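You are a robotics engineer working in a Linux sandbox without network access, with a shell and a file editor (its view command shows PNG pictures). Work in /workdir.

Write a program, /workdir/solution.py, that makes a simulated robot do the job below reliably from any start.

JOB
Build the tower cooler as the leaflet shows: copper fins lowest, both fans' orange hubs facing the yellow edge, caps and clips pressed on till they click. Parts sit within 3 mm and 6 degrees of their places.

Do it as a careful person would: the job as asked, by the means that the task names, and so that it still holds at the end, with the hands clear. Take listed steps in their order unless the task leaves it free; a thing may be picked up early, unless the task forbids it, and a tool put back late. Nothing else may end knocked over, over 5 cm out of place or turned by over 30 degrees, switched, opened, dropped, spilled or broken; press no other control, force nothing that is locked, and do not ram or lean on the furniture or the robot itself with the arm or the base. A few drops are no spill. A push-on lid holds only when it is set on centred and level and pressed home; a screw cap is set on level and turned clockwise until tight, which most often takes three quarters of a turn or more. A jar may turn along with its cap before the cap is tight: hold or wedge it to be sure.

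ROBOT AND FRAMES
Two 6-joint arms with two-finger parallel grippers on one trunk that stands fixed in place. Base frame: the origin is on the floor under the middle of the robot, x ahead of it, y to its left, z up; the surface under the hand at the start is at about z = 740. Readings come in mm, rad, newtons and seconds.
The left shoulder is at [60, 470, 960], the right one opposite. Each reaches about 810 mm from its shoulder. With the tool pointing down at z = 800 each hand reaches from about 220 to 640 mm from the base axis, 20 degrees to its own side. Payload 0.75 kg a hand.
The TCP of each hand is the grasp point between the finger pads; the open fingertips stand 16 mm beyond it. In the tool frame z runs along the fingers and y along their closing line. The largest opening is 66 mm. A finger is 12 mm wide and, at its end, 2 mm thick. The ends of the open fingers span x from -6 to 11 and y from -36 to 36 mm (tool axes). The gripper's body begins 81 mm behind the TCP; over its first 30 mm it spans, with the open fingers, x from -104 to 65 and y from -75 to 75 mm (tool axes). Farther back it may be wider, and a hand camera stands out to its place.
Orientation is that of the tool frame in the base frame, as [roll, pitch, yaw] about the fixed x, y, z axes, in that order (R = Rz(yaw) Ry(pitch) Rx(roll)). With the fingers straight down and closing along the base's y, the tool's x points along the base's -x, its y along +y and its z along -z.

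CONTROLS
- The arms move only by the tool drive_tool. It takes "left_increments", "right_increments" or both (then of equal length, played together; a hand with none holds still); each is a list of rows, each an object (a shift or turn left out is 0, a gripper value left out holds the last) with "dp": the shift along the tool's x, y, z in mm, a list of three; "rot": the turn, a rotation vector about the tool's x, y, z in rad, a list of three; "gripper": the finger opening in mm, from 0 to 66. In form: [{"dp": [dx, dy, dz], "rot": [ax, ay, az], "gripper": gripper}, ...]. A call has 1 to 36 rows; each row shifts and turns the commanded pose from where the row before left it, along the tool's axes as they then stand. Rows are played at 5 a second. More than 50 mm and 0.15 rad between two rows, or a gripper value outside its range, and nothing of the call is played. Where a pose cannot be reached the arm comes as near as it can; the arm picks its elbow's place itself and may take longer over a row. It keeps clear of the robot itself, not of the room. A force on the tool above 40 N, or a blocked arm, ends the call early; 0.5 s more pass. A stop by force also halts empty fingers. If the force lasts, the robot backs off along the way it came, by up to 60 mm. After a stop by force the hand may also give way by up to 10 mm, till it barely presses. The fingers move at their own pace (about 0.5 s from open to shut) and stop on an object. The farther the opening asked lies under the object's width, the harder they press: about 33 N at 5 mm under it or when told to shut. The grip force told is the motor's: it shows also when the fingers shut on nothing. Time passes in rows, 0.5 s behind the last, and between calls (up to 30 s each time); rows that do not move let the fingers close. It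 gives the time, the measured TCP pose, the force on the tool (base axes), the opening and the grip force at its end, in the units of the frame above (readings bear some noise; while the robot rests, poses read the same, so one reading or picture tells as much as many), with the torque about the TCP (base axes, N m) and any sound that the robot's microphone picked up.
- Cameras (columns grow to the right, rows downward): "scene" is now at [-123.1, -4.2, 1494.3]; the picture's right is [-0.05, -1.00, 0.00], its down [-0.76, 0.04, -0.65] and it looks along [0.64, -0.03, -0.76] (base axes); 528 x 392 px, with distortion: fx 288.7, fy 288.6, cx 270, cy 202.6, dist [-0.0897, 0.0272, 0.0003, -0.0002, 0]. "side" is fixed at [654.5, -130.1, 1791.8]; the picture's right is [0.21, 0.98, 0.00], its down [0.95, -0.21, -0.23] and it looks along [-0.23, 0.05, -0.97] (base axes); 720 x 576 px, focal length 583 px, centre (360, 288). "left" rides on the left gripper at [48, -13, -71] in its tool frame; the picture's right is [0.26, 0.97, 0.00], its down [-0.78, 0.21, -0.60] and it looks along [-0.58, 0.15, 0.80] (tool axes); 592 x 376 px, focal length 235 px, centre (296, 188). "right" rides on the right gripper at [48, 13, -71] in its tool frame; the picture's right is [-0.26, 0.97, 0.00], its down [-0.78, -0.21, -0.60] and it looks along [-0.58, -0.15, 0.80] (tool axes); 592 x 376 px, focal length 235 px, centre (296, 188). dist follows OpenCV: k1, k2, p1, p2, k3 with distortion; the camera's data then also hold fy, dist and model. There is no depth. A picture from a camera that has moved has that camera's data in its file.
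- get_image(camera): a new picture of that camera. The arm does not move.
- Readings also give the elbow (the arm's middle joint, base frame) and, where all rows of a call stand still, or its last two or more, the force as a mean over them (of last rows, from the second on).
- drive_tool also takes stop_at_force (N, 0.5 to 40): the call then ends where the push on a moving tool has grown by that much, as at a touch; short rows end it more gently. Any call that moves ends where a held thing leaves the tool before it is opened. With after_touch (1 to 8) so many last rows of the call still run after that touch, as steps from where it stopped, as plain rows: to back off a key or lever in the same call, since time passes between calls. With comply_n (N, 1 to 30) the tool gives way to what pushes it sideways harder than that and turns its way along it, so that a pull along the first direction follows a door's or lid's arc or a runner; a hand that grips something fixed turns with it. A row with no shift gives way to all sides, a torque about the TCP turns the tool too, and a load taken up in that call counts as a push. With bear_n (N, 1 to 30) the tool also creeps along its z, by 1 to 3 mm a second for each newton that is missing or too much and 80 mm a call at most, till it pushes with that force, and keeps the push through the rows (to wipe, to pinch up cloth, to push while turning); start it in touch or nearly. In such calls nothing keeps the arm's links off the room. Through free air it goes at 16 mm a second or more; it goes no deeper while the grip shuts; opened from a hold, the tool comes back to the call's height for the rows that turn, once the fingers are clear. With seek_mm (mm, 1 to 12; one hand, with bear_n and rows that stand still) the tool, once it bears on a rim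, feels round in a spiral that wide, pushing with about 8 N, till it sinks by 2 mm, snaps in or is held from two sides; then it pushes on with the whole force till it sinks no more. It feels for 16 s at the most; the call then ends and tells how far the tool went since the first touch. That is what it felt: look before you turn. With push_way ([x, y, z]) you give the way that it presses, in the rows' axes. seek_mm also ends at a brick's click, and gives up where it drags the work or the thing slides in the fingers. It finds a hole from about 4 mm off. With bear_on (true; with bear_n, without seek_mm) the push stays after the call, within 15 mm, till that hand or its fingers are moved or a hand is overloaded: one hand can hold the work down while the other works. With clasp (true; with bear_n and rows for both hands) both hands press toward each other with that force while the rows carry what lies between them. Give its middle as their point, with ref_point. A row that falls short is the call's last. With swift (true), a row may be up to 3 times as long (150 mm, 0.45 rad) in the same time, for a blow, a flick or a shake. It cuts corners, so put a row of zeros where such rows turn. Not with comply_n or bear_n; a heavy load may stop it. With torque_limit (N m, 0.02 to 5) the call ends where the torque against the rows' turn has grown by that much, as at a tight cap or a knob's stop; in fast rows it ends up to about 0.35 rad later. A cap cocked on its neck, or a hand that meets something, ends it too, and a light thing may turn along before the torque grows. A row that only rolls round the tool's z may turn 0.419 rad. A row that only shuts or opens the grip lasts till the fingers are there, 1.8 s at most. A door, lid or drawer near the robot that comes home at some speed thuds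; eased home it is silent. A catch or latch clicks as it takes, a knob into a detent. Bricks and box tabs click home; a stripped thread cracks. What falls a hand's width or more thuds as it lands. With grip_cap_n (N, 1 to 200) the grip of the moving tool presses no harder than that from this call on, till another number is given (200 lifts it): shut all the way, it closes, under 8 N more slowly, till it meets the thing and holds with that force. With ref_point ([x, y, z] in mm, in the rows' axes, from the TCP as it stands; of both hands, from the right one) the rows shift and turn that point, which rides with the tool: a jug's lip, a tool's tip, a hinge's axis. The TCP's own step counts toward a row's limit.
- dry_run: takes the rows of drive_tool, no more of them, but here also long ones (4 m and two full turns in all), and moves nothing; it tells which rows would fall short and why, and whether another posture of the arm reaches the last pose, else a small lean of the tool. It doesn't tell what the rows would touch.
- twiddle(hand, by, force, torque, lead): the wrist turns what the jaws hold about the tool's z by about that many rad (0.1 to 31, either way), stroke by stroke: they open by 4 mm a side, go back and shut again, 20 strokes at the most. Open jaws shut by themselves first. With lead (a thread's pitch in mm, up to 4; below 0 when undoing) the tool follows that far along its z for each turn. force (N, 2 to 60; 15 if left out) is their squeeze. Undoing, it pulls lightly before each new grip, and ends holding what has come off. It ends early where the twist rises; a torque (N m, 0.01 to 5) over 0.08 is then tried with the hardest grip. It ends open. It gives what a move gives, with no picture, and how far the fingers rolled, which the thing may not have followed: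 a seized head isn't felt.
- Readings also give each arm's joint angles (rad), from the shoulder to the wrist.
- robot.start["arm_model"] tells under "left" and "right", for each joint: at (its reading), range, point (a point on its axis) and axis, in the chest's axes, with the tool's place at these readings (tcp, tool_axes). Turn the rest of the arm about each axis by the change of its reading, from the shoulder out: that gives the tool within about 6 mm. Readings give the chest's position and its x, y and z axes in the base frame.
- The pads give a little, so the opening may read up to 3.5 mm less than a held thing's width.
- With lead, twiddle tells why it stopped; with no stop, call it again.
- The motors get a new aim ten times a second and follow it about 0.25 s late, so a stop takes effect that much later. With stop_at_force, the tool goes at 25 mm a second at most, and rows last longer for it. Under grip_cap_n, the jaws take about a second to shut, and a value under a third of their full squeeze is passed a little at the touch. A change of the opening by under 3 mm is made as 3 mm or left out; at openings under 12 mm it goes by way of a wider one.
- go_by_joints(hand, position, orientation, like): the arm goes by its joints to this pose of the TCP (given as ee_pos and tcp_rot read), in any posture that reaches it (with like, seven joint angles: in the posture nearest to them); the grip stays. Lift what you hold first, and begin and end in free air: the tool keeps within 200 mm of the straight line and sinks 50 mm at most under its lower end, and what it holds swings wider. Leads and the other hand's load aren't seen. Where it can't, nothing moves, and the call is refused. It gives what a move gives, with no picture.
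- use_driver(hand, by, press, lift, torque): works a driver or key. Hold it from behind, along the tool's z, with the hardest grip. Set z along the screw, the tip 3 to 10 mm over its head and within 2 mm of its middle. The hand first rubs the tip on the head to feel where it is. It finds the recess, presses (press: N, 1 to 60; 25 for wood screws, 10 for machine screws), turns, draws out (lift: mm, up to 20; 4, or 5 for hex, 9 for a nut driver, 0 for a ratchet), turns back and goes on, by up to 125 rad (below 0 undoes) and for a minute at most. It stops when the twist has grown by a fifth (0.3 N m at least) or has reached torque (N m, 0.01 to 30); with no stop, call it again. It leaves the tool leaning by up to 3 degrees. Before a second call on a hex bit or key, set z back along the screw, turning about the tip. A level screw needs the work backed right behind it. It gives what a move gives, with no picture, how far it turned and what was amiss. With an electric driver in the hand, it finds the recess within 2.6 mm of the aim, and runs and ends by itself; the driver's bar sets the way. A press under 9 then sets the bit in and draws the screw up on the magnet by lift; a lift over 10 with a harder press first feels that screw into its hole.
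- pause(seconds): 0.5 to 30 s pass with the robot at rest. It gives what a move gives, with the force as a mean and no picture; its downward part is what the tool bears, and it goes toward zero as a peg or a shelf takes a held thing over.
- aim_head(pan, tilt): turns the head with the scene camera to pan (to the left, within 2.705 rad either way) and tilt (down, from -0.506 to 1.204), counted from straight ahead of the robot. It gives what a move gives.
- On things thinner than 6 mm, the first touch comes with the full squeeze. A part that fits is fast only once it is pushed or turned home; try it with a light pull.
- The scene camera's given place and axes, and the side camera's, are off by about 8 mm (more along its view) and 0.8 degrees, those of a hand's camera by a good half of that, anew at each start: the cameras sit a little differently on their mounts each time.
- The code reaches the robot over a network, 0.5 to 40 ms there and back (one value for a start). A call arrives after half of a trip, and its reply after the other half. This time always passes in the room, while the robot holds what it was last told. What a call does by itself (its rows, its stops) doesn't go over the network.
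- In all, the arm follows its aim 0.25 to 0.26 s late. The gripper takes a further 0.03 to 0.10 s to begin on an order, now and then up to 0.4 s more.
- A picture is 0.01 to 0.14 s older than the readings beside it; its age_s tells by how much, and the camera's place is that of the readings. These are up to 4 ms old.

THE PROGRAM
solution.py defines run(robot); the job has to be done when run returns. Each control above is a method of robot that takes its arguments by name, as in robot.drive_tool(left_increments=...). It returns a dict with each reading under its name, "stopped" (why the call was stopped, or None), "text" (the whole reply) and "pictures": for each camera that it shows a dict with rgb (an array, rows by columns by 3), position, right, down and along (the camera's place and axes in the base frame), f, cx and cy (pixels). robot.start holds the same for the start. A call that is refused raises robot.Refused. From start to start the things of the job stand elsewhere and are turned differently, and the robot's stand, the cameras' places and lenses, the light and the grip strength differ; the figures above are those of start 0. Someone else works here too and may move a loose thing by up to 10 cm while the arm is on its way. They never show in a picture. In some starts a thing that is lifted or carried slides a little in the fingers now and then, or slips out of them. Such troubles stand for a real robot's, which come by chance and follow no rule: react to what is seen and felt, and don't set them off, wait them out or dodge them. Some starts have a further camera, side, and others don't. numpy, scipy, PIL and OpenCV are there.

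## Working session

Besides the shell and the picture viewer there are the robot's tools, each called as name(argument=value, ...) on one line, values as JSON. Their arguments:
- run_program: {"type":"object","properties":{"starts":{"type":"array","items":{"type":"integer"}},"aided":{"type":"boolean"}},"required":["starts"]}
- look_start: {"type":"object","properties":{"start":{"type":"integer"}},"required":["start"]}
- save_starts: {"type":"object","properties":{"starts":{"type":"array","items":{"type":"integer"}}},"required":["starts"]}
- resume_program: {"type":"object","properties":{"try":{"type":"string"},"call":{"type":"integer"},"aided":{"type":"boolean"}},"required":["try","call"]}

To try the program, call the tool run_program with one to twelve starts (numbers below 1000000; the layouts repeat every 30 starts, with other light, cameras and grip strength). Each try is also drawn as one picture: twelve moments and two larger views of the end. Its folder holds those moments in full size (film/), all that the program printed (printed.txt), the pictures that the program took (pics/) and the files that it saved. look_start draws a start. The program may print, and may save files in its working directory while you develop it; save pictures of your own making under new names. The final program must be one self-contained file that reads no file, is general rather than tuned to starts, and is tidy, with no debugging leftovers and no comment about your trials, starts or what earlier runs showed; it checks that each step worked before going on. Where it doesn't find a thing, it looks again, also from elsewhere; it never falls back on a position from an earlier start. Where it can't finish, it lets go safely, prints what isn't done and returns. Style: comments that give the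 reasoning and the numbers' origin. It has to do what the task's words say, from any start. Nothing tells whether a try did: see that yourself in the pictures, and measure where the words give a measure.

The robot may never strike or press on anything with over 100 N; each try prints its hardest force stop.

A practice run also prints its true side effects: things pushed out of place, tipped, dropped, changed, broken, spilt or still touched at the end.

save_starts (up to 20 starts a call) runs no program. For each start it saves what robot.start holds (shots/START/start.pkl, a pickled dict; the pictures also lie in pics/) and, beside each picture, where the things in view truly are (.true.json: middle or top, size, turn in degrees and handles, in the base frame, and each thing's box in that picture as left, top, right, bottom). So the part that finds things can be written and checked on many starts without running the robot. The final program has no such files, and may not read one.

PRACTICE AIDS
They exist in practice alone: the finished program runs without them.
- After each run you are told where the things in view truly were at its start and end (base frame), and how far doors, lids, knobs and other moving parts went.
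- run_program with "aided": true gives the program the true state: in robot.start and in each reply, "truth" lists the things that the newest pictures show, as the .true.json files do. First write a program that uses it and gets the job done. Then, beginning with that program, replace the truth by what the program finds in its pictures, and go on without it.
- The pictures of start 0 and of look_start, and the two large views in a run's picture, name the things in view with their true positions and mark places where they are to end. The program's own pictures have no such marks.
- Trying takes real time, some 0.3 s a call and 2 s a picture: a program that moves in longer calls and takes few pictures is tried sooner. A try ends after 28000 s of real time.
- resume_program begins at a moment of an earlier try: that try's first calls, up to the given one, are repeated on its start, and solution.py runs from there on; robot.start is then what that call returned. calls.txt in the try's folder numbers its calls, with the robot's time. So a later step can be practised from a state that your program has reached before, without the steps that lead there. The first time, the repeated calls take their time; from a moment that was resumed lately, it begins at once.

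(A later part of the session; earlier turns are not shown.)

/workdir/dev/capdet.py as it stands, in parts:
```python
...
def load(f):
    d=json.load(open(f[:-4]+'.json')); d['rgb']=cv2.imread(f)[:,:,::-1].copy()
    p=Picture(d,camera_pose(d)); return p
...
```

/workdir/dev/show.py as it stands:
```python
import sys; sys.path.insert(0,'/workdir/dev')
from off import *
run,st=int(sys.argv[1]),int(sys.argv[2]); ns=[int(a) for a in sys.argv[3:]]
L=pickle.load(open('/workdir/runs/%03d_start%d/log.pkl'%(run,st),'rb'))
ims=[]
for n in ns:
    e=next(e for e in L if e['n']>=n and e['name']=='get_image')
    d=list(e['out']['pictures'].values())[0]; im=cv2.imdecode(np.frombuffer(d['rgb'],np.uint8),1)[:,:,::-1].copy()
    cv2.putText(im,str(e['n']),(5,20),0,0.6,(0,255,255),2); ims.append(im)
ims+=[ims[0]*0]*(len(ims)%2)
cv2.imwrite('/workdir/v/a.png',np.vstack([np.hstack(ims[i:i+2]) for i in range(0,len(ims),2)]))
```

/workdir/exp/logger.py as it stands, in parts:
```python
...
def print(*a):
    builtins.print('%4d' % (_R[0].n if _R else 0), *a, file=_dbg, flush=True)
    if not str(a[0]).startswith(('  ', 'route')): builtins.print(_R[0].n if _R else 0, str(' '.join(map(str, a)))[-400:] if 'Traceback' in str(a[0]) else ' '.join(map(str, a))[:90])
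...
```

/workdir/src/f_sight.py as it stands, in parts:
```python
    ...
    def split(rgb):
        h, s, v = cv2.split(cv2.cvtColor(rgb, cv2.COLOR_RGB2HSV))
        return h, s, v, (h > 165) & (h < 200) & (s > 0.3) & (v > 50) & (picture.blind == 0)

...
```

run_program(starts=[208,238,268,237,199,232,210,193,209,196], aided=true)

```text
start 208: the program ran to its end; ended at 1154 s after 791 calls; force stops 0; side effects: none; picture: runs/060_start208/film.png
truly, at the start (base frame, mm): cooler core middle [504.0, 58.0, 796.0], turned 71.0 degrees; fan cradle middle [324.0, -60.0, 751.0], turned 131.0 degrees; copper fin pack middle [428.0, 259.0, 759.0], turned -112.0 degrees; copper fin pack middle [538.0, 332.0, 759.0], turned -112.0 degrees; aluminium fin pack middle [398.0, 387.0, 759.0], turned -112.0 degrees; aluminium fin pack middle [497.0, 231.0, 759.0], turned -112.0 degrees; aluminium fin pack middle [358.0, 287.0, 759.0], turned -112.0 degrees; aluminium fin pack middle [468.0, 360.0, 759.0], turned -112.0 degrees; top cover middle [539.0, -97.0, 744.0], turned -104.0 degrees; cooler fan middle [531.0, -237.0, 780.0], turned 44.0 degrees; cooler fan middle [439.0, -99.0, 780.0], turned 114.0 degrees; pipe cap middle [391.0, -330.0, 746.0], turned -159.0 degrees; pipe cap middle [378.0, -265.0, 754.0], turned 44.0 degrees; pipe cap middle [546.0, -97.0, 754.0], turned 17.0 degrees; pipe cap middle [275.0, -170.0, 746.0], turned -145.0 degrees; fan clip middle [679.0, -202.0, 746.0], turned 128.0 degrees
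truly, at the end (base frame, mm): cooler core middle [340.0, 0.0, 796.0], turned 69.0 degrees; fan cradle middle [340.0, 1.0, 779.0], turned 69.0 degrees; copper fin pack middle [340.0, 1.0, 788.0], turned -111.0 degrees; copper fin pack middle [340.0, 0.0, 797.0], turned 70.0 degrees; aluminium fin pack middle [340.0, 1.0, 822.0], turned 70.0 degrees; aluminium fin pack middle [340.0, 0.0, 814.0], turned -111.0 degrees; aluminium fin pack middle [340.0, 0.0, 805.0], turned -110.0 degrees; aluminium fin pack middle [340.0, 0.0, 830.0], turned 69.0 degrees; top cover middle [340.0, 1.0, 839.0], turned -111.0 degrees; cooler fan middle [373.0, -12.0, 817.0], turned 69.0 degrees; cooler fan middle [307.0, 13.0, 817.0], turned 70.0 degrees; pipe cap middle [335.0, 20.0, 850.0], turned -171.0 degrees; pipe cap middle [346.0, -20.0, 850.0], turned 67.0 degrees; pipe cap middle [358.0, 12.0, 850.0], turned 39.0 degrees; pipe cap middle [323.0, -11.0, 850.0], turned -151.0 degrees; fan clip middle [352.0, 32.0, 856.0], turned 69.0 degrees
500 Once more, as the cap lies otherwise than it seemed.
556 Once more, as the cap is not where it was.
791 built 16 cpu 101

start 238: the program ran to its end; ended at 1221 s after 817 calls; force stops 0; side effects: none; picture: runs/060_start238/film.png
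truly, at the start (base frame, mm): cooler core middle [504.0, 58.0, 796.0], turned 71.0 degrees; fan cradle middle [324.0, -60.0, 751.0], turned 131.0 degrees; copper fin pack middle [428.0, 259.0, 759.0], turned -112.0 degrees; copper fin pack middle [538.0, 332.0, 759.0], turned -112.0 degrees; aluminium fin pack middle [398.0, 387.0, 759.0], turned -112.0 degrees; aluminium fin pack middle [497.0, 231.0, 759.0], turned -112.0 degrees; aluminium fin pack middle [358.0, 287.0, 759.0], turned -112.0 degrees; aluminium fin pack middle [468.0, 360.0, 759.0], turned -112.0 degrees; top cover middle [539.0, -97.0, 744.0], turned -104.0 degrees; cooler fan middle [531.0, -237.0, 780.0], turned 44.0 degrees; cooler fan middle [439.0, -99.0, 780.0], turned 114.0 degrees; pipe cap middle [391.0, -330.0, 746.0], turned -159.0 degrees; pipe cap middle [378.0, -265.0, 754.0], turned 44.0 degrees; pipe cap middle [546.0, -97.0, 754.0], turned 17.0 degrees; pipe cap middle [275.0, -170.0, 746.0], turned -145.0 degrees; fan clip middle [679.0, -202.0, 746.0], turned 128.0 degrees
truly, at the end (base frame, mm): cooler core middle [335.0, 3.0, 796.0], turned 72.0 degrees; fan cradle middle [336.0, 3.0, 779.0], turned 71.0 degrees; copper fin pack middle [336.0, 3.0, 788.0], turned -108.0 degrees; copper fin pack middle [336.0, 3.0, 797.0], turned 72.0 degrees; aluminium fin pack middle [335.0, 3.0, 822.0], turned 71.0 degrees; aluminium fin pack middle [335.0, 3.0, 814.0], turned -109.0 degrees; aluminium fin pack middle [336.0, 3.0, 805.0], turned -108.0 degrees; aluminium fin pack middle [335.0, 3.0, 830.0], turned 71.0 degrees; top cover middle [335.0, 3.0, 839.0], turned -109.0 degrees; cooler fan middle [369.0, -8.0, 817.0], turned 71.0 degrees; cooler fan middle [302.0, 15.0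, 817.0], turned 71.0 degrees; pipe cap middle [329.0, 23.0, 850.0], turned 162.0 degrees; pipe cap middle [341.0, -17.0, 850.0], turned 69.0 degrees; pipe cap middle [352.0, 15.0, 850.0], turned 41.0 degrees; pipe cap middle [319.0, -9.0, 850.0], turned -150.0 degrees; fan clip middle [346.0, 35.0, 856.0], turned 72.0 degrees
197 Once more, as the fingers met something beside the core.
532 Once more, as the cap lies otherwise than it seemed.
817 built 16 cpu 101

start 268: the program ran to its end; ended at 1704 s after 705 calls; force stops 0; side effects: none; picture: runs/060_start268/film.png
truly, at the start (base frame, mm): cooler core middle [504.0, 59.0, 796.0], turned 71.0 degrees; fan cradle middle [324.0, -60.0, 751.0], turned 131.0 degrees; copper fin pack middle [428.0, 259.0, 759.0], turned -112.0 degrees; copper fin pack middle [537.0, 332.0, 759.0], turned -112.0 degrees; aluminium fin pack middle [398.0, 388.0, 759.0], turned -112.0 degrees; aluminium fin pack middle [497.0, 232.0, 759.0], turned -112.0 degrees; aluminium fin pack middle [358.0, 287.0, 759.0], turned -112.0 degrees; aluminium fin pack middle [468.0, 360.0, 759.0], turned -112.0 degrees; top cover middle [539.0, -97.0, 744.0], turned -104.0 degrees; cooler fan middle [531.0, -236.0, 780.0], turned 44.0 degrees; cooler fan middle [439.0, -99.0, 780.0], turned 114.0 degrees; pipe cap middle [392.0, -330.0, 746.0], turned -159.0 degrees; pipe cap middle [378.0, -264.0, 754.0], turned 44.0 degrees; pipe cap middle [546.0, -97.0, 754.0], turned 17.0 degrees; pipe cap middle [275.0, -170.0, 746.0], turned -145.0 degrees; fan clip middle [679.0, -201.0, 746.0], turned 128.0 degrees
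truly, at the end (base frame, mm): cooler core middle [334.0, 15.0, 796.0], turned 78.0 degrees; fan cradle middle [426.0, -68.0, 751.0], turned 68.0 degrees; copper fin pack middle [428.0, 259.0, 759.0], turned -112.0 degrees; copper fin pack middle [537.0, 332.0, 759.0], turned -112.0 degrees; aluminium fin pack middle [398.0, 388.0, 759.0], turned -112.0 degrees; aluminium fin pack middle [497.0, 232.0, 759.0], turned -112.0 degrees; aluminium fin pack middle [358.0, 287.0, 759.0], turned -112.0 degrees; aluminium fin pack middle [468.0, 360.0, 759.0], turned -112.0 degrees; top cover middle [539.0, -97.0, 744.0], turned -104.0 degrees; cooler fan middle [531.0, -236.0, 780.0], turned 44.0 degrees; cooler fan middle [423.0, -135.0, 780.0], turned 148.0 degrees; pipe cap middle [392.0, -330.0, 746.0], turned -159.0 degrees; pipe cap middle [378.0, -264.0, 754.0], turned 44.0 degrees; pipe cap middle [546.0, -97.0, 754.0], turned 17.0 degrees; pipe cap middle [275.0, -170.0, 746.0], turned -145.0 degrees; fan clip middle [679.0, -201.0, 746.0], turned 128.0 degrees
184 Once more, as the core is not where it was.
407 Once more, as the fingers met something beside the cradle.
502 Once more, as the left arm stopped in row 3 (left hand): the force on the tool changed by 
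699 FAIL no cradle can be found that lies fit for a grip
705 built 0 cpu 647

start 237: the program ran to its end; ended at 1467 s after 929 calls; force stops 0; side effects: none; picture: runs/060_start237/film.png
truly, at the start (base frame, mm): cooler core middle [546.0, 22.0, 796.0], turned -179.0 degrees; fan cradle middle [453.0, -144.0, 751.0], turned -92.0 degrees; copper fin pack middle [393.0, 164.0, 759.0], turned -97.0 degrees; copper fin pack middle [481.0, 261.0, 759.0], turned -97.0 degrees; aluminium fin pack middle [332.0, 281.0, 759.0], turned -97.0 degrees; aluminium fin pack middle [467.0, 154.0, 759.0], turned -97.0 degrees; aluminium fin pack middle [318.0, 174.0, 759.0], turned -97.0 degrees; aluminium fin pack middle [407.0, 271.0, 759.0], turned -97.0 degrees; top cover middle [389.0, -5.0, 744.0], turned -129.0 degrees; cooler fan middle [578.0, -168.0, 780.0], turned -45.0 degrees; cooler fan middle [587.0, -362.0, 780.0], turned -31.0 degrees; pipe cap middle [290.0, -203.0, 746.0], turned -142.0 degrees; pipe cap middle [375.0, -332.0, 746.0], turned -95.0 degrees; pipe cap middle [651.0, -217.0, 746.0], turned 131.0 degrees; pipe cap middle [598.0, -280.0, 746.0], turned -111.0 degrees; fan clip middle [429.0, -278.0, 754.0], turned 87.0 degrees
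truly, at the end (base frame, mm): cooler core middle [363.0, -6.0, 796.0], turned -173.0 degrees; fan cradle middle [363.0, -7.0, 779.0], turned -172.0 degrees; copper fin pack middle [363.0, -7.0, 788.0], turned 7.0 degrees; copper fin pack middle [363.0, -6.0, 797.0], turned 8.0 degrees; aluminium fin pack middle [363.0, -6.0, 822.0], turned 8.0 degrees; aluminium fin pack middle [363.0, -6.0, 814.0], turned 8.0 degrees; aluminium fin pack middle [363.0, -6.0, 805.0], turned 8.0 degrees; aluminium fin pack middle [363.0, -6.0, 830.0], turned 8.0 degrees; top cover middle [363.0, -6.0, 839.0], turned -172.0 degrees; cooler fan middle [359.0, 29.0, 817.0], turned -173.0 degrees; cooler fan middle [368.0, -41.0, 817.0], turned 7.0 degrees; pipe cap middle [379.0, 8.0, 850.0], turned -138.0 degrees; pipe cap middle [348.0, -20.0, 850.0], turned -143.0 degrees; pipe cap middle [382.0, -16.0, 850.0], turned 135.0 degrees; pipe cap middle [345.0, 3.0, 850.0], turned -73.0 degrees; fan clip middle [330.0, -11.0, 856.0], turned 8.0 degrees
205 Once more, as the core is not where it was.
543 Once more, as the cap lies otherwise than it seemed.
599 Once more, as the fingers missed the cap.
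637 Once more, as the cap is not where it was.
668 Once more, as the fan is not where it was.
867 Once more, as the fingers met something beside the clip.
872 Once more, as the clip is not where it was.
929 built 16 cpu 135

start 199: the program ran to its end; ended at 921 s after 646 calls; force stops 0; side effects: none; picture: runs/060_start199/film.png
truly, at the start (base frame, mm): cooler core middle [355.0, -71.0, 796.0], turned 32.0 degrees; fan cradle middle [325.0, -247.0, 751.0], turned -89.0 degrees; copper fin pack middle [464.0, 109.0, 759.0], turned -76.0 degrees; copper fin pack middle [510.0, 232.0, 759.0], turned -76.0 degrees; aluminium fin pack middle [365.0, 195.0, 759.0], turned -76.0 degrees; aluminium fin pack middle [537.0, 127.0, 759.0], turned -76.0 degrees; aluminium fin pack middle [392.0, 90.0, 759.0], turned -76.0 degrees; aluminium fin pack middle [438.0, 214.0, 759.0], turned -76.0 degrees; top cover middle [640.0, -406.0, 744.0], turned 21.0 degrees; cooler fan middle [499.0, -229.0, 780.0], turned -130.0 degrees; cooler fan middle [503.0, -107.0, 780.0], turned -153.0 degrees; pipe cap middle [422.0, -444.0, 754.0], turned 42.0 degrees; pipe cap middle [405.0, -209.0, 746.0], turned -111.0 degrees; pipe cap middle [491.0, -433.0, 746.0], turned -60.0 degrees; pipe cap middle [572.0, -66.0, 746.0], turned 26.0 degrees; fan clip middle [488.0, -509.0, 746.0], turned -81.0 degrees
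truly, at the end (base frame, mm): cooler core middle [321.0, -14.0, 796.0], turned 57.0 degrees; fan cradle middle [320.0, -14.0, 779.0], turned -122.0 degrees; copper fin pack middle [321.0, -14.0, 788.0], turned -122.0 degrees; copper fin pack middle [321.0, -14.0, 797.0], turned -122.0 degrees; aluminium fin pack middle [321.0, -14.0, 814.0], turned -122.0 degrees; aluminium fin pack middle [321.0, -13.0, 830.0], turned -122.0 degrees; aluminium fin pack middle [320.0, -14.0, 805.0], turned -122.0 degrees; aluminium fin pack middle [320.0, -14.0, 822.0], turned -122.0 degrees; top cover middle [320.0, -14.0, 839.0], turned 58.0 degrees; cooler fan middle [350.0, -32.0, 817.0], turned 58.0 degrees; cooler fan middle [291.0, 5.0, 817.0], turned 58.0 degrees; pipe cap middle [322.0, -34.0, 850.0], turned 100.0 degrees; pipe cap middle [301.0, -21.0, 850.0], turned -83.0 degrees; pipe cap middle [340.0, -6.0, 850.0], turned 0.0 degrees; pipe cap middle [320.0, 7.0, 850.0], turned 42.0 degrees; fan clip middle [302.0, -42.0, 856.0], turned -123.0 degrees
474 Once more, as the fingers missed the fan.
484 Once more, as the fingers missed the fan.
646 built 16 cpu 81

start 232: the program ran to its end; ended at 1277 s after 863 calls; force stops 0; side effects: none; picture: runs/060_start232/film.png
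truly, at the start (base frame, mm): cooler core middle [537.0, 32.0, 796.0], turned -90.0 degrees; fan cradle middle [476.0, -117.0, 751.0], turned 151.0 degrees; copper fin pack middle [523.0, 202.0, 759.0], turned -95.0 degrees; copper fin pack middle [608.0, 302.0, 759.0], turned -95.0 degrees; aluminium fin pack middle [458.0, 316.0, 759.0], turned -95.0 degrees; aluminium fin pack middle [597.0, 195.0, 759.0], turned -95.0 degrees; aluminium fin pack middle [448.0, 209.0, 759.0], turned -95.0 degrees; aluminium fin pack middle [533.0, 309.0, 759.0], turned -95.0 degrees; top cover middle [602.0, -87.0, 744.0], turned -178.0 degrees; cooler fan middle [430.0, 82.0, 780.0], turned -63.0 degrees; cooler fan middle [634.0, -198.0, 780.0], turned 123.0 degrees; pipe cap middle [462.0, -252.0, 754.0], turned -61.0 degrees; pipe cap middle [446.0, -16.0, 746.0], turned -176.0 degrees; pipe cap middle [370.0, -110.0, 746.0], turned -36.0 degrees; pipe cap middle [593.0, -83.0, 754.0], turned -153.0 degrees; fan clip middle [687.0, -340.0, 746.0], turned -39.0 degrees
truly, at the end (base frame, mm): cooler core middle [352.0, -13.0, 796.0], turned -75.0 degrees; fan cradle middle [352.0, -12.0, 779.0], turned -75.0 degrees; copper fin pack middle [352.0, -13.0, 788.0], turned -75.0 degrees; copper fin pack middle [352.0, -13.0, 797.0], turned -75.0 degrees; aluminium fin pack middle [352.0, -13.0, 814.0], turned -75.0 degrees; aluminium fin pack middle [352.0, -13.0, 830.0], turned -75.0 degrees; aluminium fin pack middle [352.0, -13.0, 805.0], turned -75.0 degrees; aluminium fin pack middle [352.0, -12.0, 822.0], turned -75.0 degrees; top cover middle [352.0, -13.0, 839.0], turned -75.0 degrees; cooler fan middle [317.0, -22.0, 817.0], turned -75.0 degrees; cooler fan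 middle [386.0, -4.0, 817.0], turned -75.0 degrees; pipe cap middle [359.0, 7.0, 850.0], turned -34.0 degrees; pipe cap middle [336.0, 1.0, 850.0], turned -162.0 degrees; pipe cap middle [368.0, -26.0, 850.0], turned -66.0 degrees; pipe cap middle [345.0, -32.0, 850.0], turned -141.0 degrees; fan clip middle [361.0, -45.0, 856.0], turned -75.0 degrees
255 Once more, as the core is not where it was.
686 Once more, as the right arm stopped in row 24 (right hand): the held thing left the tool.
863 built 16 cpu 129

start 210: the program ran to its end; ended at 899 s after 615 calls; force stops 0; side effects: none; picture: runs/060_start210/film.png
truly, at the start (base frame, mm): cooler core middle [403.0, -77.0, 796.0], turned -84.0 degrees; fan cradle middle [518.0, -254.0, 751.0], turned -66.0 degrees; copper fin pack middle [432.0, 110.0, 759.0], turned -79.0 degrees; copper fin pack middle [485.0, 231.0, 759.0], turned -79.0 degrees; aluminium fin pack middle [338.0, 202.0, 759.0], turned -79.0 degrees; aluminium fin pack middle [506.0, 125.0, 759.0], turned -79.0 degrees; aluminium fin pack middle [359.0, 96.0, 759.0], turned -79.0 degrees; aluminium fin pack middle [411.0, 216.0, 759.0], turned -79.0 degrees; top cover middle [566.0, -87.0, 744.0], turned 158.0 degrees; cooler fan middle [311.0, -354.0, 780.0], turned -81.0 degrees; cooler fan middle [697.0, -383.0, 780.0], turned -149.0 degrees; pipe cap middle [460.0, -477.0, 754.0], turned -30.0 degrees; pipe cap middle [699.0, -233.0, 746.0], turned 47.0 degrees; pipe cap middle [387.0, -494.0, 746.0], turned -125.0 degrees; pipe cap middle [360.0, -434.0, 746.0], turned -169.0 degrees; fan clip middle [461.0, -392.0, 754.0], turned 172.0 degrees
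truly, at the end (base frame, mm): cooler core middle [379.0, -40.0, 796.0], turned -83.0 degrees; fan cradle middle [379.0, -40.0, 779.0], turned -83.0 degrees; copper fin pack middle [379.0, -41.0, 788.0], turned -82.0 degrees; copper fin pack middle [379.0, -41.0, 797.0], turned -82.0 degrees; aluminium fin pack middle [379.0, -40.0, 822.0], turned -82.0 degrees; aluminium fin pack middle [379.0, -41.0, 814.0], turned -82.0 degrees; aluminium fin pack middle [379.0, -40.0, 805.0], turned -82.0 degrees; aluminium fin pack middle [379.0, -40.0, 830.0], turned -82.0 degrees; top cover middle [379.0, -40.0, 839.0], turned -83.0 degrees; cooler fan middle [344.0, -44.0, 817.0], turned -82.0 degrees; cooler fan middle [414.0, -35.0, 817.0], turned -82.0 degrees; pipe cap middle [365.0, -25.0, 850.0], turned 24.0 degrees; pipe cap middle [393.0, -55.0, 850.0], turned 87.0 degrees; pipe cap middle [369.0, -59.0, 850.0], turned -73.0 degrees; pipe cap middle [389.0, -22.0, 850.0], turned -131.0 degrees; fan clip middle [383.0, -74.0, 856.0], turned 97.0 degrees
615 built 16 cpu 96

start 193: the program ran to its end; ended at 1018 s after 698 calls; force stops 0; side effects: none; picture: runs/060_start193/film.png
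truly, at the start (base frame, mm): cooler core middle [434.0, 51.0, 796.0], turned -81.0 degrees; fan cradle middle [575.0, 3.0, 751.0], turned 1.0 degrees; copper fin pack middle [382.0, 219.0, 759.0], turned -91.0 degrees; copper fin pack middle [458.0, 326.0, 759.0], turned -91.0 degrees; aluminium fin pack middle [308.0, 328.0, 759.0], turned -91.0 degrees; aluminium fin pack middle [457.0, 218.0, 759.0], turned -91.0 degrees; aluminium fin pack middle [307.0, 220.0, 759.0], turned -91.0 degrees; aluminium fin pack middle [383.0, 327.0, 759.0], turned -91.0 degrees; top cover middle [278.0, 108.0, 744.0], turned -169.0 degrees; cooler fan middle [461.0, -95.0, 780.0], turned 57.0 degrees; cooler fan middle [584.0, -325.0, 780.0], turned 76.0 degrees; pipe cap middle [254.0, -264.0, 746.0], turned -22.0 degrees; pipe cap middle [286.0, -262.0, 746.0], turned -131.0 degrees; pipe cap middle [326.0, 51.0, 746.0], turned -102.0 degrees; pipe cap middle [352.0, -295.0, 754.0], turned -93.0 degrees; fan clip middle [335.0, -104.0, 746.0], turned 154.0 degrees
truly, at the end (base frame, mm): cooler core middle [327.0, 13.0, 796.0], turned -82.0 degrees; fan cradle middle [326.0, 12.0, 779.0], turned -82.0 degrees; copper fin pack middle [326.0, 12.0, 788.0], turned -82.0 degrees; copper fin pack middle [327.0, 12.0, 797.0], turned -82.0 degrees; aluminium fin pack middle [326.0, 12.0, 822.0], turned -82.0 degrees; aluminium fin pack middle [326.0, 12.0, 814.0], turned -82.0 degrees; aluminium fin pack middle [327.0, 12.0, 805.0], turned -82.0 degrees; aluminium fin pack middle [326.0, 12.0, 830.0], turned -82.0 degrees; top cover middle [326.0, 13.0, 839.0], turned 99.0 degrees; cooler fan middle [361.0, 17.0, 817.0], turned -81.0 degrees; cooler fan middle [291.0, 7.0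, 817.0], turned -82.0 degrees; pipe cap middle [312.0, 28.0, 850.0], turned 1.0 degrees; pipe cap middle [336.0, 31.0, 850.0], turned -123.0 degrees; pipe cap middle [341.0, -3.0, 850.0], turned -142.0 degrees; pipe cap middle [317.0, -6.0, 850.0], turned -69.0 degrees; fan clip middle [322.0, 46.0, 856.0], turned 98.0 degrees
55 Once more, as the right arm cannot reach a pose.
131 Once more, as the core is not where it was.
698 built 16 cpu 101

start 209: the program ran to its end; ended at 970 s after 662 calls; force stops 0; side effects: none; picture: runs/060_start209/film.png
truly, at the start (base frame, mm): cooler core middle [416.0, -22.0, 796.0], turned -104.0 degrees; fan cradle middle [428.0, -186.0, 751.0], turned -180.0 degrees; copper fin pack middle [410.0, 150.0, 759.0], turned -83.0 degrees; copper fin pack middle [472.0, 266.0, 759.0], turned -83.0 degrees; aluminium fin pack middle [323.0, 248.0, 759.0], turned -83.0 degrees; aluminium fin pack middle [485.0, 159.0, 759.0], turned -83.0 degrees; aluminium fin pack middle [336.0, 141.0, 759.0], turned -83.0 degrees; aluminium fin pack middle [397.0, 257.0, 759.0], turned -83.0 degrees; top cover middle [560.0, -27.0, 744.0], turned 7.0 degrees; cooler fan middle [523.0, -271.0, 780.0], turned 73.0 degrees; cooler fan middle [527.0, -378.0, 780.0], turned 75.0 degrees; pipe cap middle [444.0, -435.0, 746.0], turned 101.0 degrees; pipe cap middle [535.0, -9.0, 754.0], turned 178.0 degrees; pipe cap middle [533.0, -171.0, 746.0], turned 172.0 degrees; pipe cap middle [545.0, -36.0, 754.0], turned -113.0 degrees; fan clip middle [281.0, -353.0, 746.0], turned -28.0 degrees
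truly, at the end (base frame, mm): cooler core middle [342.0, -6.0, 796.0], turned -96.0 degrees; fan cradle middle [342.0, -6.0, 779.0], turned -96.0 degrees; copper fin pack middle [341.0, -6.0, 788.0], turned -96.0 degrees; copper fin pack middle [341.0, -6.0, 797.0], turned -96.0 degrees; aluminium fin pack middle [342.0, -6.0, 814.0], turned -96.0 degrees; aluminium fin pack middle [342.0, -6.0, 822.0], turned -97.0 degrees; aluminium fin pack middle [341.0, -6.0, 805.0], turned -96.0 degrees; aluminium fin pack middle [342.0, -6.0, 830.0], turned -96.0 degrees; top cover middle [342.0, -6.0, 839.0], turned 84.0 degrees; cooler fan middle [376.0, -10.0, 817.0], turned -96.0 degrees; cooler fan middle [307.0, -2.0, 817.0], turned -97.0 degrees; pipe cap middle [355.0, 10.0, 850.0], turned 157.0 degrees; pipe cap middle [331.0, 13.0, 850.0], turned -150.0 degrees; pipe cap middle [328.0, -21.0, 850.0], turned -164.0 degrees; pipe cap middle [352.0, -24.0, 850.0], turned -101.0 degrees; fan clip middle [345.0, 28.0, 856.0], turned -96.0 degrees
67 Once more, as the cradle is not where it was.
662 built 16 cpu 99

start 196: the program ran to its end; ended at 870 s after 581 calls; force stops 0; side effects: none; picture: runs/060_start196/film.png
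truly, at the start (base frame, mm): cooler core middle [365.0, -26.0, 796.0], turned 139.0 degrees; fan cradle middle [328.0, -188.0, 751.0], turned 11.0 degrees; copper fin pack middle [464.0, 169.0, 759.0], turned -81.0 degrees; copper fin pack middle [520.0, 287.0, 759.0], turned -81.0 degrees; aluminium fin pack middle [372.0, 263.0, 759.0], turned -81.0 degrees; aluminium fin pack middle [538.0, 181.0, 759.0], turned -81.0 degrees; aluminium fin pack middle [390.0, 156.0, 759.0], turned -81.0 degrees; aluminium fin pack middle [446.0, 275.0, 759.0], turned -81.0 degrees; top cover middle [454.0, -160.0, 744.0], turned -178.0 degrees; cooler fan middle [552.0, -276.0, 780.0], turned -43.0 degrees; cooler fan middle [536.0, 56.0, 780.0], turned -23.0 degrees; pipe cap middle [608.0, -162.0, 746.0], turned -162.0 degrees; pipe cap middle [535.0, -387.0, 746.0], turned 173.0 degrees; pipe cap middle [559.0, -192.0, 746.0], turned -54.0 degrees; pipe cap middle [319.0, -342.0, 754.0], turned 65.0 degrees; fan clip middle [395.0, -340.0, 754.0], turned -79.0 degrees
truly, at the end (base frame, mm): cooler core middle [310.0, -7.0, 796.0], turned 132.0 degrees; fan cradle middle [311.0, -7.0, 779.0], turned 132.0 degrees; copper fin pack middle [310.0, -7.0, 788.0], turned -48.0 degrees; copper fin pack middle [310.0, -7.0, 797.0], turned -48.0 degrees; aluminium fin pack middle [310.0, -7.0, 814.0], turned -48.0 degrees; aluminium fin pack middle [310.0, -7.0, 822.0], turned -48.0 degrees; aluminium fin pack middle [310.0, -7.0, 805.0], turned -48.0 degrees; aluminium fin pack middle [310.0, -7.0, 830.0], turned -47.0 degrees; top cover middle [311.0, -7.0, 839.0], turned -47.0 degrees; cooler fan middle [336.0, 17.0, 817.0], turned 133.0 degrees; cooler fan middle [284.0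, -31.0, 817.0], turned 132.0 degrees; pipe cap middle [290.0, -3.0, 850.0], turned -135.0 degrees; pipe cap middle [308.0, 14.0, 850.0], turned -142.0 degrees; pipe cap middle [313.0, -28.0, 850.0], turned -24.0 degrees; pipe cap middle [331.0, -11.0, 850.0], turned 94.0 degrees; fan clip middle [333.0, -32.0, 856.0], turned -47.0 degrees
581 built 16 cpu 81
```

```bash
cd /workdir; grep -n "fan is not where" -B8 -A75 runs/060_start237/debug.txt | cut -c1-260; python - <<'E'
import pickle
L=pickle.load(open('/workdir/runs/060_start237/log.pkl','rb'))
last=None
for e in L:
    t=[(x['centre'],x['yaw'],x['tilt']) for x in e['out'].get('truth') or [] if 'fan' in x['name'] and 'cooler' in x['name']]
    if len(t)==2 and t!=last: print(e['n'],t); last=t
E
```

```text
333- 660    hover h 6 miss [-0.02 -0.04  6.5 ]
334- 661    sinks to 5.0: 4.9 [ 0.03 -0.27 -0.07 -0.16  0.02] False
335- 662    stir 4.9 -> 0.6 [-0.04 -0.8 ] [2.7, 4.3, 1.7] False
336- 663    push 6 [ 0.07 -0.79  0.3 ] [-0.9, -1.4, 9.2] 10.8 False
337- 664    heard: snap
338- 664    push 9 [ 0.48 -0.59 -0.6 ] [-0.5, -2.2, 11.5] 10.8 True
339- 666   STEP 12 fan
340- 668    measure fan 0.4 186 [10.73  6.17 -0.41 -0.1  -0.09 -2.68] [0.41 0.67]
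341: 668 Once more, as the fan is not where it was.
342- 674    examine fan [ 590.16 -319.46  752.44] 90 [[(0.89, False), (0.89, True)], [(0.9, True)], [(0.96, True)]] -4.15
343- 676    measure fan 0.84 311 [ 0.13 -0.11 -0.49 -0.16 -0.11 -0.05] [1.   0.69]
344- 678    measure fan 0.94 116 [-0.41  0.03  0.1   0.07  0.06  0.05] [0.91 0.65]
345- 682    pick fan right pitch 22 skew 0 miss [ 0.91 -0.57  1.69] width 24.2 25 26.0
346- 684    load fan 0.95 106 [ 0.34  0.48  0.06  0.41 -0.4  -0.07]
347- 686    load fan 0.99 182 [-0.08 -0.03 -0.06 -0.01  0.05 -0.04]
348- 688    put miss [ 0.11 -1.07 -0.85]
349- 692    measure fan 0.98 224 [-0.03  0.35 -1.01 -0.27  0.03 -0.05] [0.91 0.64]
350- 694    measure fan 0.9 311 [ 0.19  0.25  0.08  0.13 -0.07  0.05] [0.82 0.78]
351- 696    measure fan 0.85 311 [ 0.1  -0.34  0.2  -0.19  0.03 -0.07] [1.   0.75]
352- 700    pick fan right pitch 0 skew 0 miss [0.35 0.47 1.09] width 24.2 25 26.3
353- 702    load fan 0.94 162 [-0.41 -0.19  0.42 -0.08  0.09  0.  ]
354- 704    load fan 0.95 162 [ 0.08  0.03  0.01  0.02 -0.13  0.01]
355- 706    put miss [ 1.95 -1.16 -0.8 ]
356- 710    measure fan 0.88 311 [ 0.98  0.35 -1.29 -0.18 -0.01 -0.16] [0.95 0.78]
357- 710    roll up right [ 582.08 -280.27  740.17] -168.3474531576527 [-0.41 -0.12 -0.91] 69
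358- 712    measure fan 0.74 228 [ 0.27 -0.26 -0.01 -0.19 -0.13  0.14] [0.91 0.58]
359- 718    rolled 65.2 [3.8, 0.5, 14.9] 11.3
360- 719    rolled 64.8 [1.7, -0.8, 14.5] 12.3 [-0.87  0.27 -1.49]
361- 720    rolled 62.9 [-0.9, -0.6, 15.6] 9.6 [-1.78 -0.04 -0.51]
362- 721    tipped [-0.94 -3.98  1.  ]
363- 730    examine fan [ 578.56 -267.81  779.18] 0 [[(0.83, False), (0.83, False), (0.83, True)], [(0.95, False), (0.95, True)], [(0.82, True)]] 0.0
364- 734    examine fan [ 578.47 -267.82  779.89] 0 [[(0.83, False), (0.83, False), (0.83, True)], [(0.95, False), (0.95, True)], [(0.82, True)], [(0.75, True), (0.8, False)], [(0.88, True)]] -0.64
365- 736    measure fan 0.97 282 [-0.29  0.06  0.21 -0.13  0.02 -0.07] [1.   0.78]
366- 738    measure fan 0.99 282 [ 0.18 -0.13 -0.11  0.21  0.02  0.07] [1.   0.75]
367- 742    pick fan right pitch -10 skew 0 miss [-0.01 -0.15 -0.42] width 24.2 25 25.7
368- 744    load fan 0.99 106 [-0.   -0.1   0.63  0.    0.03 -0.22]
369- 746    load fan 0.93 107 [ 0.19 -0.09  0.15 -0.09  0.02 -0.06]
370- 746    measure core 0.69 411 [ 0.13  0.59 -0.58  0.07 -0.08 -0.11] [0.   0.   0.83]
371- 753    hover h 2 miss [-0.18  0.84  1.81]
372- 754    sinks to 55.7: 58.3 [10.87 -1.19  0.34  0.15  0.02] True
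373- 759    hover h 4.5 miss [-0.23 -0.2   3.81]
374- 761    hop 9.0 [ -0.39 -35.72] [2.7, 4.7, -0.7]
375- 765    hop 0.7 [ -0.48 -36.23] [0.8, 0.4, 2.8]
376- 766    load fan 0.94 107 [ 0.01  0.03 -0.01  0.04  0.    0.  ]
377- 771    measure core 0.72 364 [ 0.06  0.08 -0.03 -0.51 -0.08  0.24] [0.   1.   0.42]
378- 771    over_seat fan 0.74 276 0 [-1.03 -0.49 -0.76  0.01  0.41 -0.17]
379- 771    near [-1.03 -0.49 -0.76  0.01  0.41 -0.17]
380- 771   STEP 13 fan
381- 774    measure fan 0.89 186 [ 0.07  0.14 -0.24  0.07  0.04 -0.09] [0.82 0.78]
382- 776    measure fan 0.8 186 [-0.04 -0.32  0.27 -0.09  0.04 -0.1 ] [1.   0.78]
383- 780    pick fan right pitch 0 skew 0 miss [ 0.06  0.72 -1.21] width 24.2 25 25.8
384- 782    load fan 0.98 161 [0.01 0.14 2.23 0.04 0.04 0.22]
385- 784    load fan 0.96 161 [ 0.03  0.03 -0.07  0.02 -0.   -0.02]
386- 784    measure core 0.79 558 [ 0.97 -0.23  1.24  0.43 -0.08 -0.08] [0.08 0.14 0.42]
387- 788    hover h 6 miss [-0.22  0.24  3.83]
388- 789    sinks to 55.7: 57.1 [-1.43 -1.48  0.07 -0.34  0.12] True
389- 796    hover h 2 miss [0.45 0.05 0.77]
390- 798    hop 14.3 [-1.7  34.71] [-1.8, -3.2, 1.4]
391- 805    hover h 2 miss [-0.35  0.79  4.04]
392- 807    hop 8.0 [-1.46 36.18] [-0.3, 0.4, 0.9]
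393- 809    hop 7.4 [-1.29 35.96] [0.1, 2.5, 0.3]
394- 810    stir 7.4 -> 0.0 [-0.64  0.79] [0.0, 2.3, -2.3] True
395- 811    load fan 0.89 162 [ 1.17 -0.38  0.52 -0.21 -1.16 -0.3 ]
396- 815    measure core 0.69 338 [-0.83  0.04 -0.99 -0.04  0.04 -0.23] [0.   0.29 0.5 ]
397- 815    over_seat fan 0.89 226 0 [0.43 1.56 0.21 0.26 0.09 0.08]
398- 815    near [0.43 1.56 0.21 0.26 0.09 0.08]
399- 815   STEP 14 clip
400- 817    measure clip 0.85 160 [-0.47 -0.14 -0.24 -0.13 -0.07  0.  ] [0.9  0.89]
401- 819    measure clip 0.8 137 [ 0.2  -0.    0.12  0.29  0.04  0.01] [0.85 0.72]
402- 823    pick clip right pitch 0 skew 0 miss [ 0.28  0.41 -0.4 ] width 9.0 9.3 26.3
403- 825    load clip 0.74 91 [-0.61  0.11  0.11  0.18  0.24 -0.15]
404- 825    meeting right [430.   0. 950.] 59.99999999999999 45.0
405- 828    load clip 0.76 91 [ 0.58  0.13 -0.05 -0.04  0.37 -0.1 ]
406- 830    sees 0.83 159 [-1.17 -1.27 -4.43  0.43 -1.16  0.88]
407- 832    sees 0.72 227 [ 0.21  0.56  0.74 -0.14 -0.34  0.08]
408- 838    took [-0.97  0.9  -0.3  -0.08 -0.19  0.03] 10.6
409- 842    load clip 0.65 166 [ 0.44  0.39  0.01 -0.01 -0.35  2.15]
410- 842    LOAD clip 0.76 169 [ 0.38 -0.7   1.35 -2.5  -0.4   1.92]
411- 842    LOAD clip 0.79 165 [ 0.11  0.72  3.89  0.09 -0.31  1.94]
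412- 844    load clip 0.89 163 [ 0.13 -0.1   0.32 -0.11 -0.6  -0.1 ]
413- 844    measure core 0.7 415 [-0.04  0.81 -0.02 -0.23  0.19  0.18] [0.   1.   0.67]
414- 851    hover h 2 miss [-1.03  1.84  2.61]
415- 852    sinks to 5.0: 5.9 [-1.83  0.22 -0.1  -0.06 -0.1 ] False
416- 853    stir 5.9 -> 1.4 [1.32 0.15] [0.6, 1.3, 2.9] False
1 [([578.0, -168.0, 780.0], -45.0, 0), ([587.0, -362.0, 780.0], -31.0, 0)]
593 [([578.0, -168.0, 780.0], -45.0, 0), ([574.0, -322.0, 795.0], -26.0, 51)]
594 [([578.0, -168.0, 780.0], -45.0, 0), ([574.0, -322.0, 795.0], -25.0, 51)]
595 [([578.0, -168.0, 780.0], -45.0, 0), ([586.0, -320.0, 752.0], 12.0, 90)]
597 [([578.0, -168.0, 780.0], -45.0, 0), ([589.0, -319.0, 752.0], 12.0, 90)]
598 [([578.0, -168.0, 780.0], -45.0, 0), ([590.0, -319.0, 752.0], 12.0, 90)]
599 [([578.0, -168.0, 780.0], -45.0, 0), ([590.0, -318.0, 752.0], 12.0, 90)]
682 [([579.0, -168.0, 780.0], -45.0, 0), ([590.0, -318.0, 752.0], 12.0, 90)]
683 [([578.0, -168.0, 799.0], -45.0, 0), ([590.0, -318.0, 752.0], 12.0, 90)]
685 [([439.0, -149.0, 803.0], 40.0, 0), ([590.0, -318.0, 752.0], 12.0, 90)]
687 [([440.0, -148.0, 787.0], 40.0, 0), ([590.0, -318.0, 752.0], 12.0, 90)]
688 [([439.0, -150.0, 780.0], 40.0, 0), ([590.0, -318.0, 752.0], 12.0, 90)]
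689 [([439.0, -149.0, 780.0], 40.0, 0), ([590.0, -318.0, 752.0], 12.0, 90)]
701 [([438.0, -151.0, 801.0], 40.0, 1), ([590.0, -318.0, 752.0], 12.0, 90)]
703 [([366.0, -127.0, 803.0], 40.0, 1), ([590.0, -318.0, 752.0], 12.0, 90)]
705 [([370.0, -131.0, 786.0], 41.0, 0), ([590.0, -318.0, 752.0], 12.0, 90)]
706 [([371.0, -130.0, 780.0], 40.0, 0), ([590.0, -318.0, 752.0], 12.0, 90)]
707 [([372.0, -130.0, 781.0], 40.0, 0), ([590.0, -318.0, 752.0], 12.0, 90)]
708 [([372.0, -130.0, 780.0], 40.0, 0), ([590.0, -318.0, 752.0], 12.0, 90)]
719 [([372.0, -130.0, 780.0], 40.0, 0), ([589.0, -316.0, 757.0], 12.0, 97)]
720 [([372.0, -130.0, 780.0], 40.0, 0), ([582.0, -286.0, 781.0], 12.0, 153)]
721 [([372.0, -130.0, 780.0], 40.0, 0), ([579.0, -266.0, 780.0], 12.0, 180)]
780 [([360.0, 30.0, 817.0], -173.0, 0), ([578.0, -267.0, 780.0], 12.0, 180)]
781 [([360.0, 30.0, 817.0], -173.0, 0), ([576.0, -266.0, 800.0], 12.0, 179)]
783 [([360.0, 30.0, 817.0], -173.0, 0), ([376.0, -91.0, 903.0], 8.0, 179)]
785 [([360.0, 30.0, 817.0], -173.0, 0), ([368.0, -46.0, 900.0], 8.0, 180)]
786 [([360.0, 30.0, 817.0], -173.0, 0), ([369.0, -44.0, 897.0], 7.0, 180)]
787 [([360.0, 30.0, 817.0], -173.0, 0), ([368.0, -44.0, 893.0], 7.0, 180)]
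788 [([360.0, 30.0, 817.0], -173.0, 0), ([368.0, -44.0, 887.0], 7.0, 180)]
789 [([360.0, 30.0, 817.0], -173.0, 0), ([370.0, -46.0, 875.0], 7.0, 180)]
790 [([360.0, 30.0, 817.0], -173.0, 0), ([368.0, -43.0, 848.0], 7.0, 180)]
791 [([360.0, 30.0, 817.0], -173.0, 0), ([369.0, -43.0, 842.0], 8.0, 180)]
792 [([360.0, 30.0, 817.0], -173.0, 0), ([367.0, -42.0, 840.0], 8.0, 180)]
793 [([360.0, 30.0, 817.0], -173.0, 0), ([367.0, -43.0, 836.0], 8.0, 180)]
794 [([360.0, 30.0, 817.0], -173.0, 0), ([367.0, -44.0, 834.0], 7.0, 180)]
795 [([360.0, 30.0, 817.0], -173.0, 0), ([368.0, -42.0, 834.0], 8.0, 180)]
796 [([360.0, 30.0, 817.0], -173.0, 0), ([368.0, -43.0, 832.0], 8.0, 180)]
797 [([360.0, 30.0, 817.0], -173.0, 0), ([368.0, -42.0, 833.0], 8.0, 180)]
798 [([360.0, 30.0, 817.0], -173.0, 0), ([369.0, -40.0, 832.0], 8.0, 180)]
799 [([360.0, 30.0, 817.0], -173.0, 0), ([369.0, -44.0, 846.0], 8.0, 180)]
800 [([360.0, 30.0, 817.0], -173.0, 0), ([369.0, -45.0, 843.0], 8.0, 180)]
801 [([360.0, 30.0, 817.0], -173.0, 0), ([367.0, -46.0, 838.0], 8.0, 180)]
802 [([360.0, 30.0, 817.0], -173.0, 0), ([367.0, -44.0, 840.0], 8.0, 180)]
803 [([360.0, 30.0, 817.0], -173.0, 0), ([368.0, -43.0, 837.0], 8.0, 180)]
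804 [([360.0, 30.0, 817.0], -173.0, 0), ([369.0, -44.0, 835.0], 8.0, 180)]
805 [([360.0, 30.0, 817.0], -173.0, 0), ([368.0, -44.0, 835.0], 7.0, 179)]
806 [([360.0, 30.0, 817.0], -173.0, 0), ([370.0, -44.0, 830.0], 7.0, 180)]
807 [([360.0, 30.0, 817.0], -173.0, 0), ([369.0, -42.0, 826.0], 8.0, 180)]
808 [([359.0, 29.0, 817.0], -173.0, 0), ([368.0, -42.0, 826.0], 8.0, 180)]
809 [([359.0, 29.0, 817.0], -173.0, 0), ([369.0, -42.0, 825.0], 8.0, 180)]
810 [([359.0, 29.0, 817.0], -173.0, 0), ([368.0, -43.0, 818.0], 7.0, 180)]
812 [([359.0, 29.0, 817.0], -173.0, 0), ([368.0, -42.0, 817.0], 7.0, 180)]
853 [([359.0, 29.0, 817.0], -173.0, 0), ([368.0, -41.0, 817.0], 7.0, 180)]
858 [([359.0, 28.0, 817.0], -173.0, 0), ([368.0, -41.0, 817.0], 7.0, 180)]
916 [([359.0, 29.0, 817.0], -173.0, 0), ([368.0, -41.0, 817.0], 7.0, 180)]
```

View /workdir/runs/060_start237/film.png

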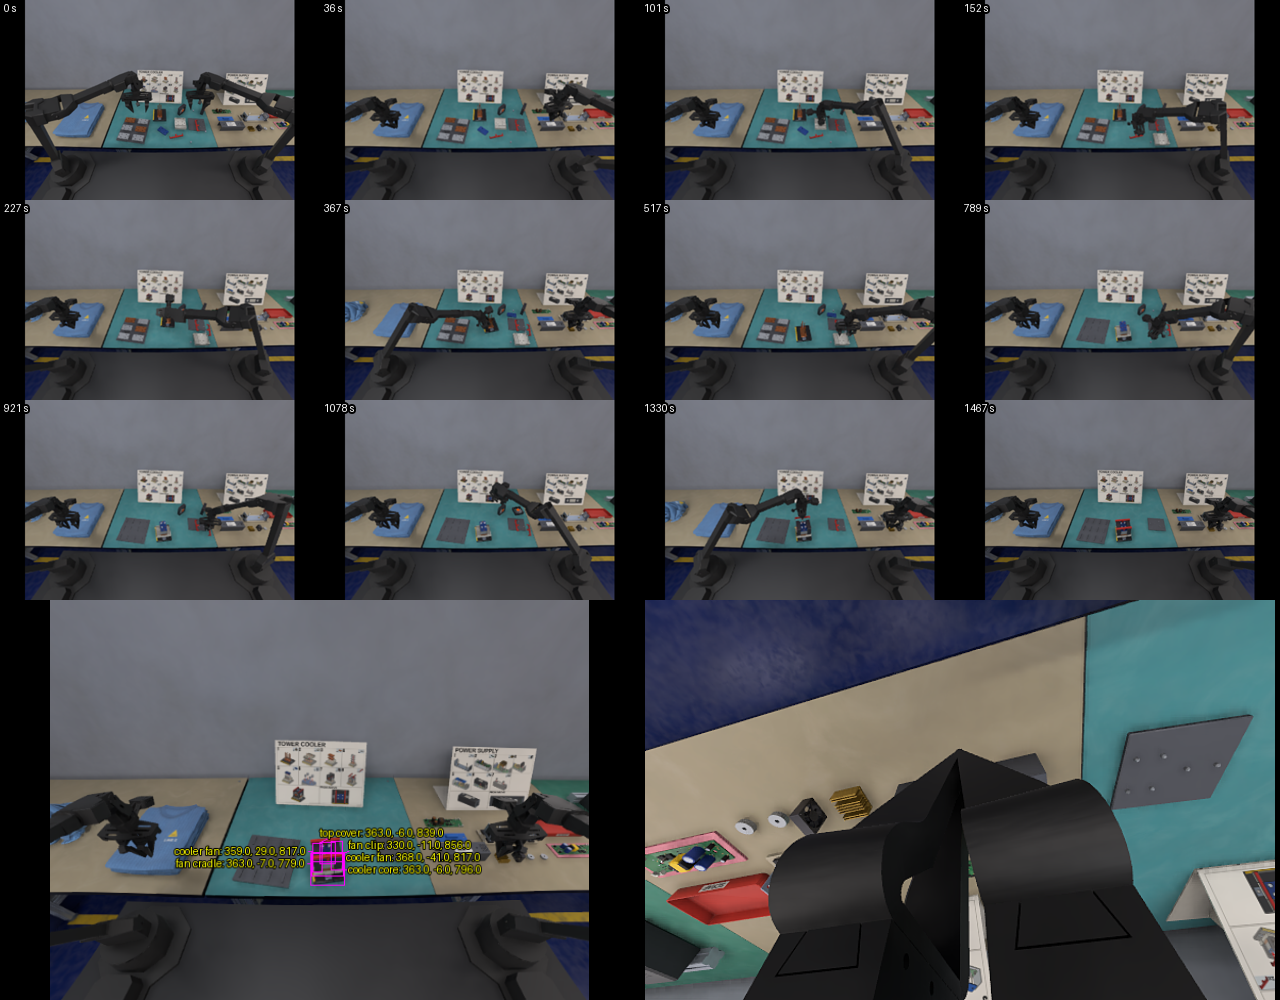

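```bash
cd /workdir && cat > dev/fanroll.py <<'E'
import pickle,glob,sys
for d in sorted(glob.glob('/workdir/runs/0[456][0-9]_start*/log.pkl')):
    try: L=pickle.load(open(d,'rb'))
    except Exception: continue
    if len(L)<400: continue
    ev=[];last={}
    end=None
    for e in L:
        t=e['out'].get('truth') or []
        if t:
            bad=[(x['name'][:9],x['tilt']) for x in t if x['tilt']>30 and 'cap' not in x['name'] and 'clip' not in x['name']]
            if bad and not ev: ev=[e['n'],bad]
            end=bad
    print(d.split('/')[3],len(L),ev,'END',end) if end is not None else None
E
python dev/fanroll.py 2>&1 | cut -c1-160 > /tmp/fr.txt; wc -l /tmp/fr.txt; grep -v "\[\] END \[\]" /tmp/fr.txt | head -70; python dev/show.py 60 237 669 672 674 676 694 712 734 736
```

```text
92 /tmp/fr.txt
041_start6 863 [224, [('copper fi', 39)]] END []
041_start7 830 [345, [('aluminium', 180)]] END [('aluminium', 180)]
042_start12 948 [670, [('cooler fa', 78)]] END []
042_start13 880 [659, [('cooler fa', 90)]] END [('cooler fa', 90)]
042_start16 934 [702, [('cooler fa', 90)]] END [('cooler fa', 90)]
042_start17 891 [731, [('cooler fa', 90)]] END [('cooler fa', 180)]
042_start18 958 [539, [('cooler fa', 90)]] END [('cooler fa', 180)]
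044_start16 442 [703, [('cooler fa', 90)]] END [('cooler fa', 90)]
048_start17 795 [607, [('cooler fa', 180)]] END [('cooler fa', 180)]
048_start21 1073 [338, [('aluminium', 55)]] END [('cooler fa', 90)]
048_start23 1077 [742, [('cooler fa', 104)]] END [('cooler fa', 90)]
048_start25 833 [530, [('cooler fa', 85)]] END [('cooler fa', 90)]
048_start26 810 [643, [('cooler fa', 90)]] END [('cooler fa', 90)]
048_start27 996 [752, [('cooler fa', 88)]] END []
050_start21 1254 [339, [('aluminium', 55)]] END [('aluminium', 180)]
051_start0 717 [156, [('copper fi', 169)]] END [('copper fi', 180), ('cooler fa', 90)]
051_start1 1035 [662, [('cooler fa', 90)]] END []
051_start2 1396 [596, [('cooler fa', 84)]] END [('cooler fa', 90), ('cooler fa', 90)]
051_start3 1077 [745, [('cooler fa', 102)]] END [('cooler fa', 90)]
051_start4 929 [635, [('cooler fa', 90)]] END [('cooler fa', 90)]
051_start6 855 [571, [('cooler fa', 90)]] END [('cooler fa', 90)]
051_start7 811 [656, [('cooler fa', 90)]] END [('cooler fa', 90)]
051_start9 770 [558, [('cooler fa', 90)]] END [('cooler fa', 90)]
053_start59 783 [578, [('cooler fa', 90)]] END [('cooler fa', 90)]
054_start1 416 [230, [('fan cradl', 62)]] END [('fan cradl', 62)]
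060_start237 929 [593, [('cooler fa', 51)]] END [('cooler fa', 180)]
060_start268 705 [362, [('fan cradl', 35)]] END [('fan cradl', 180)]
```

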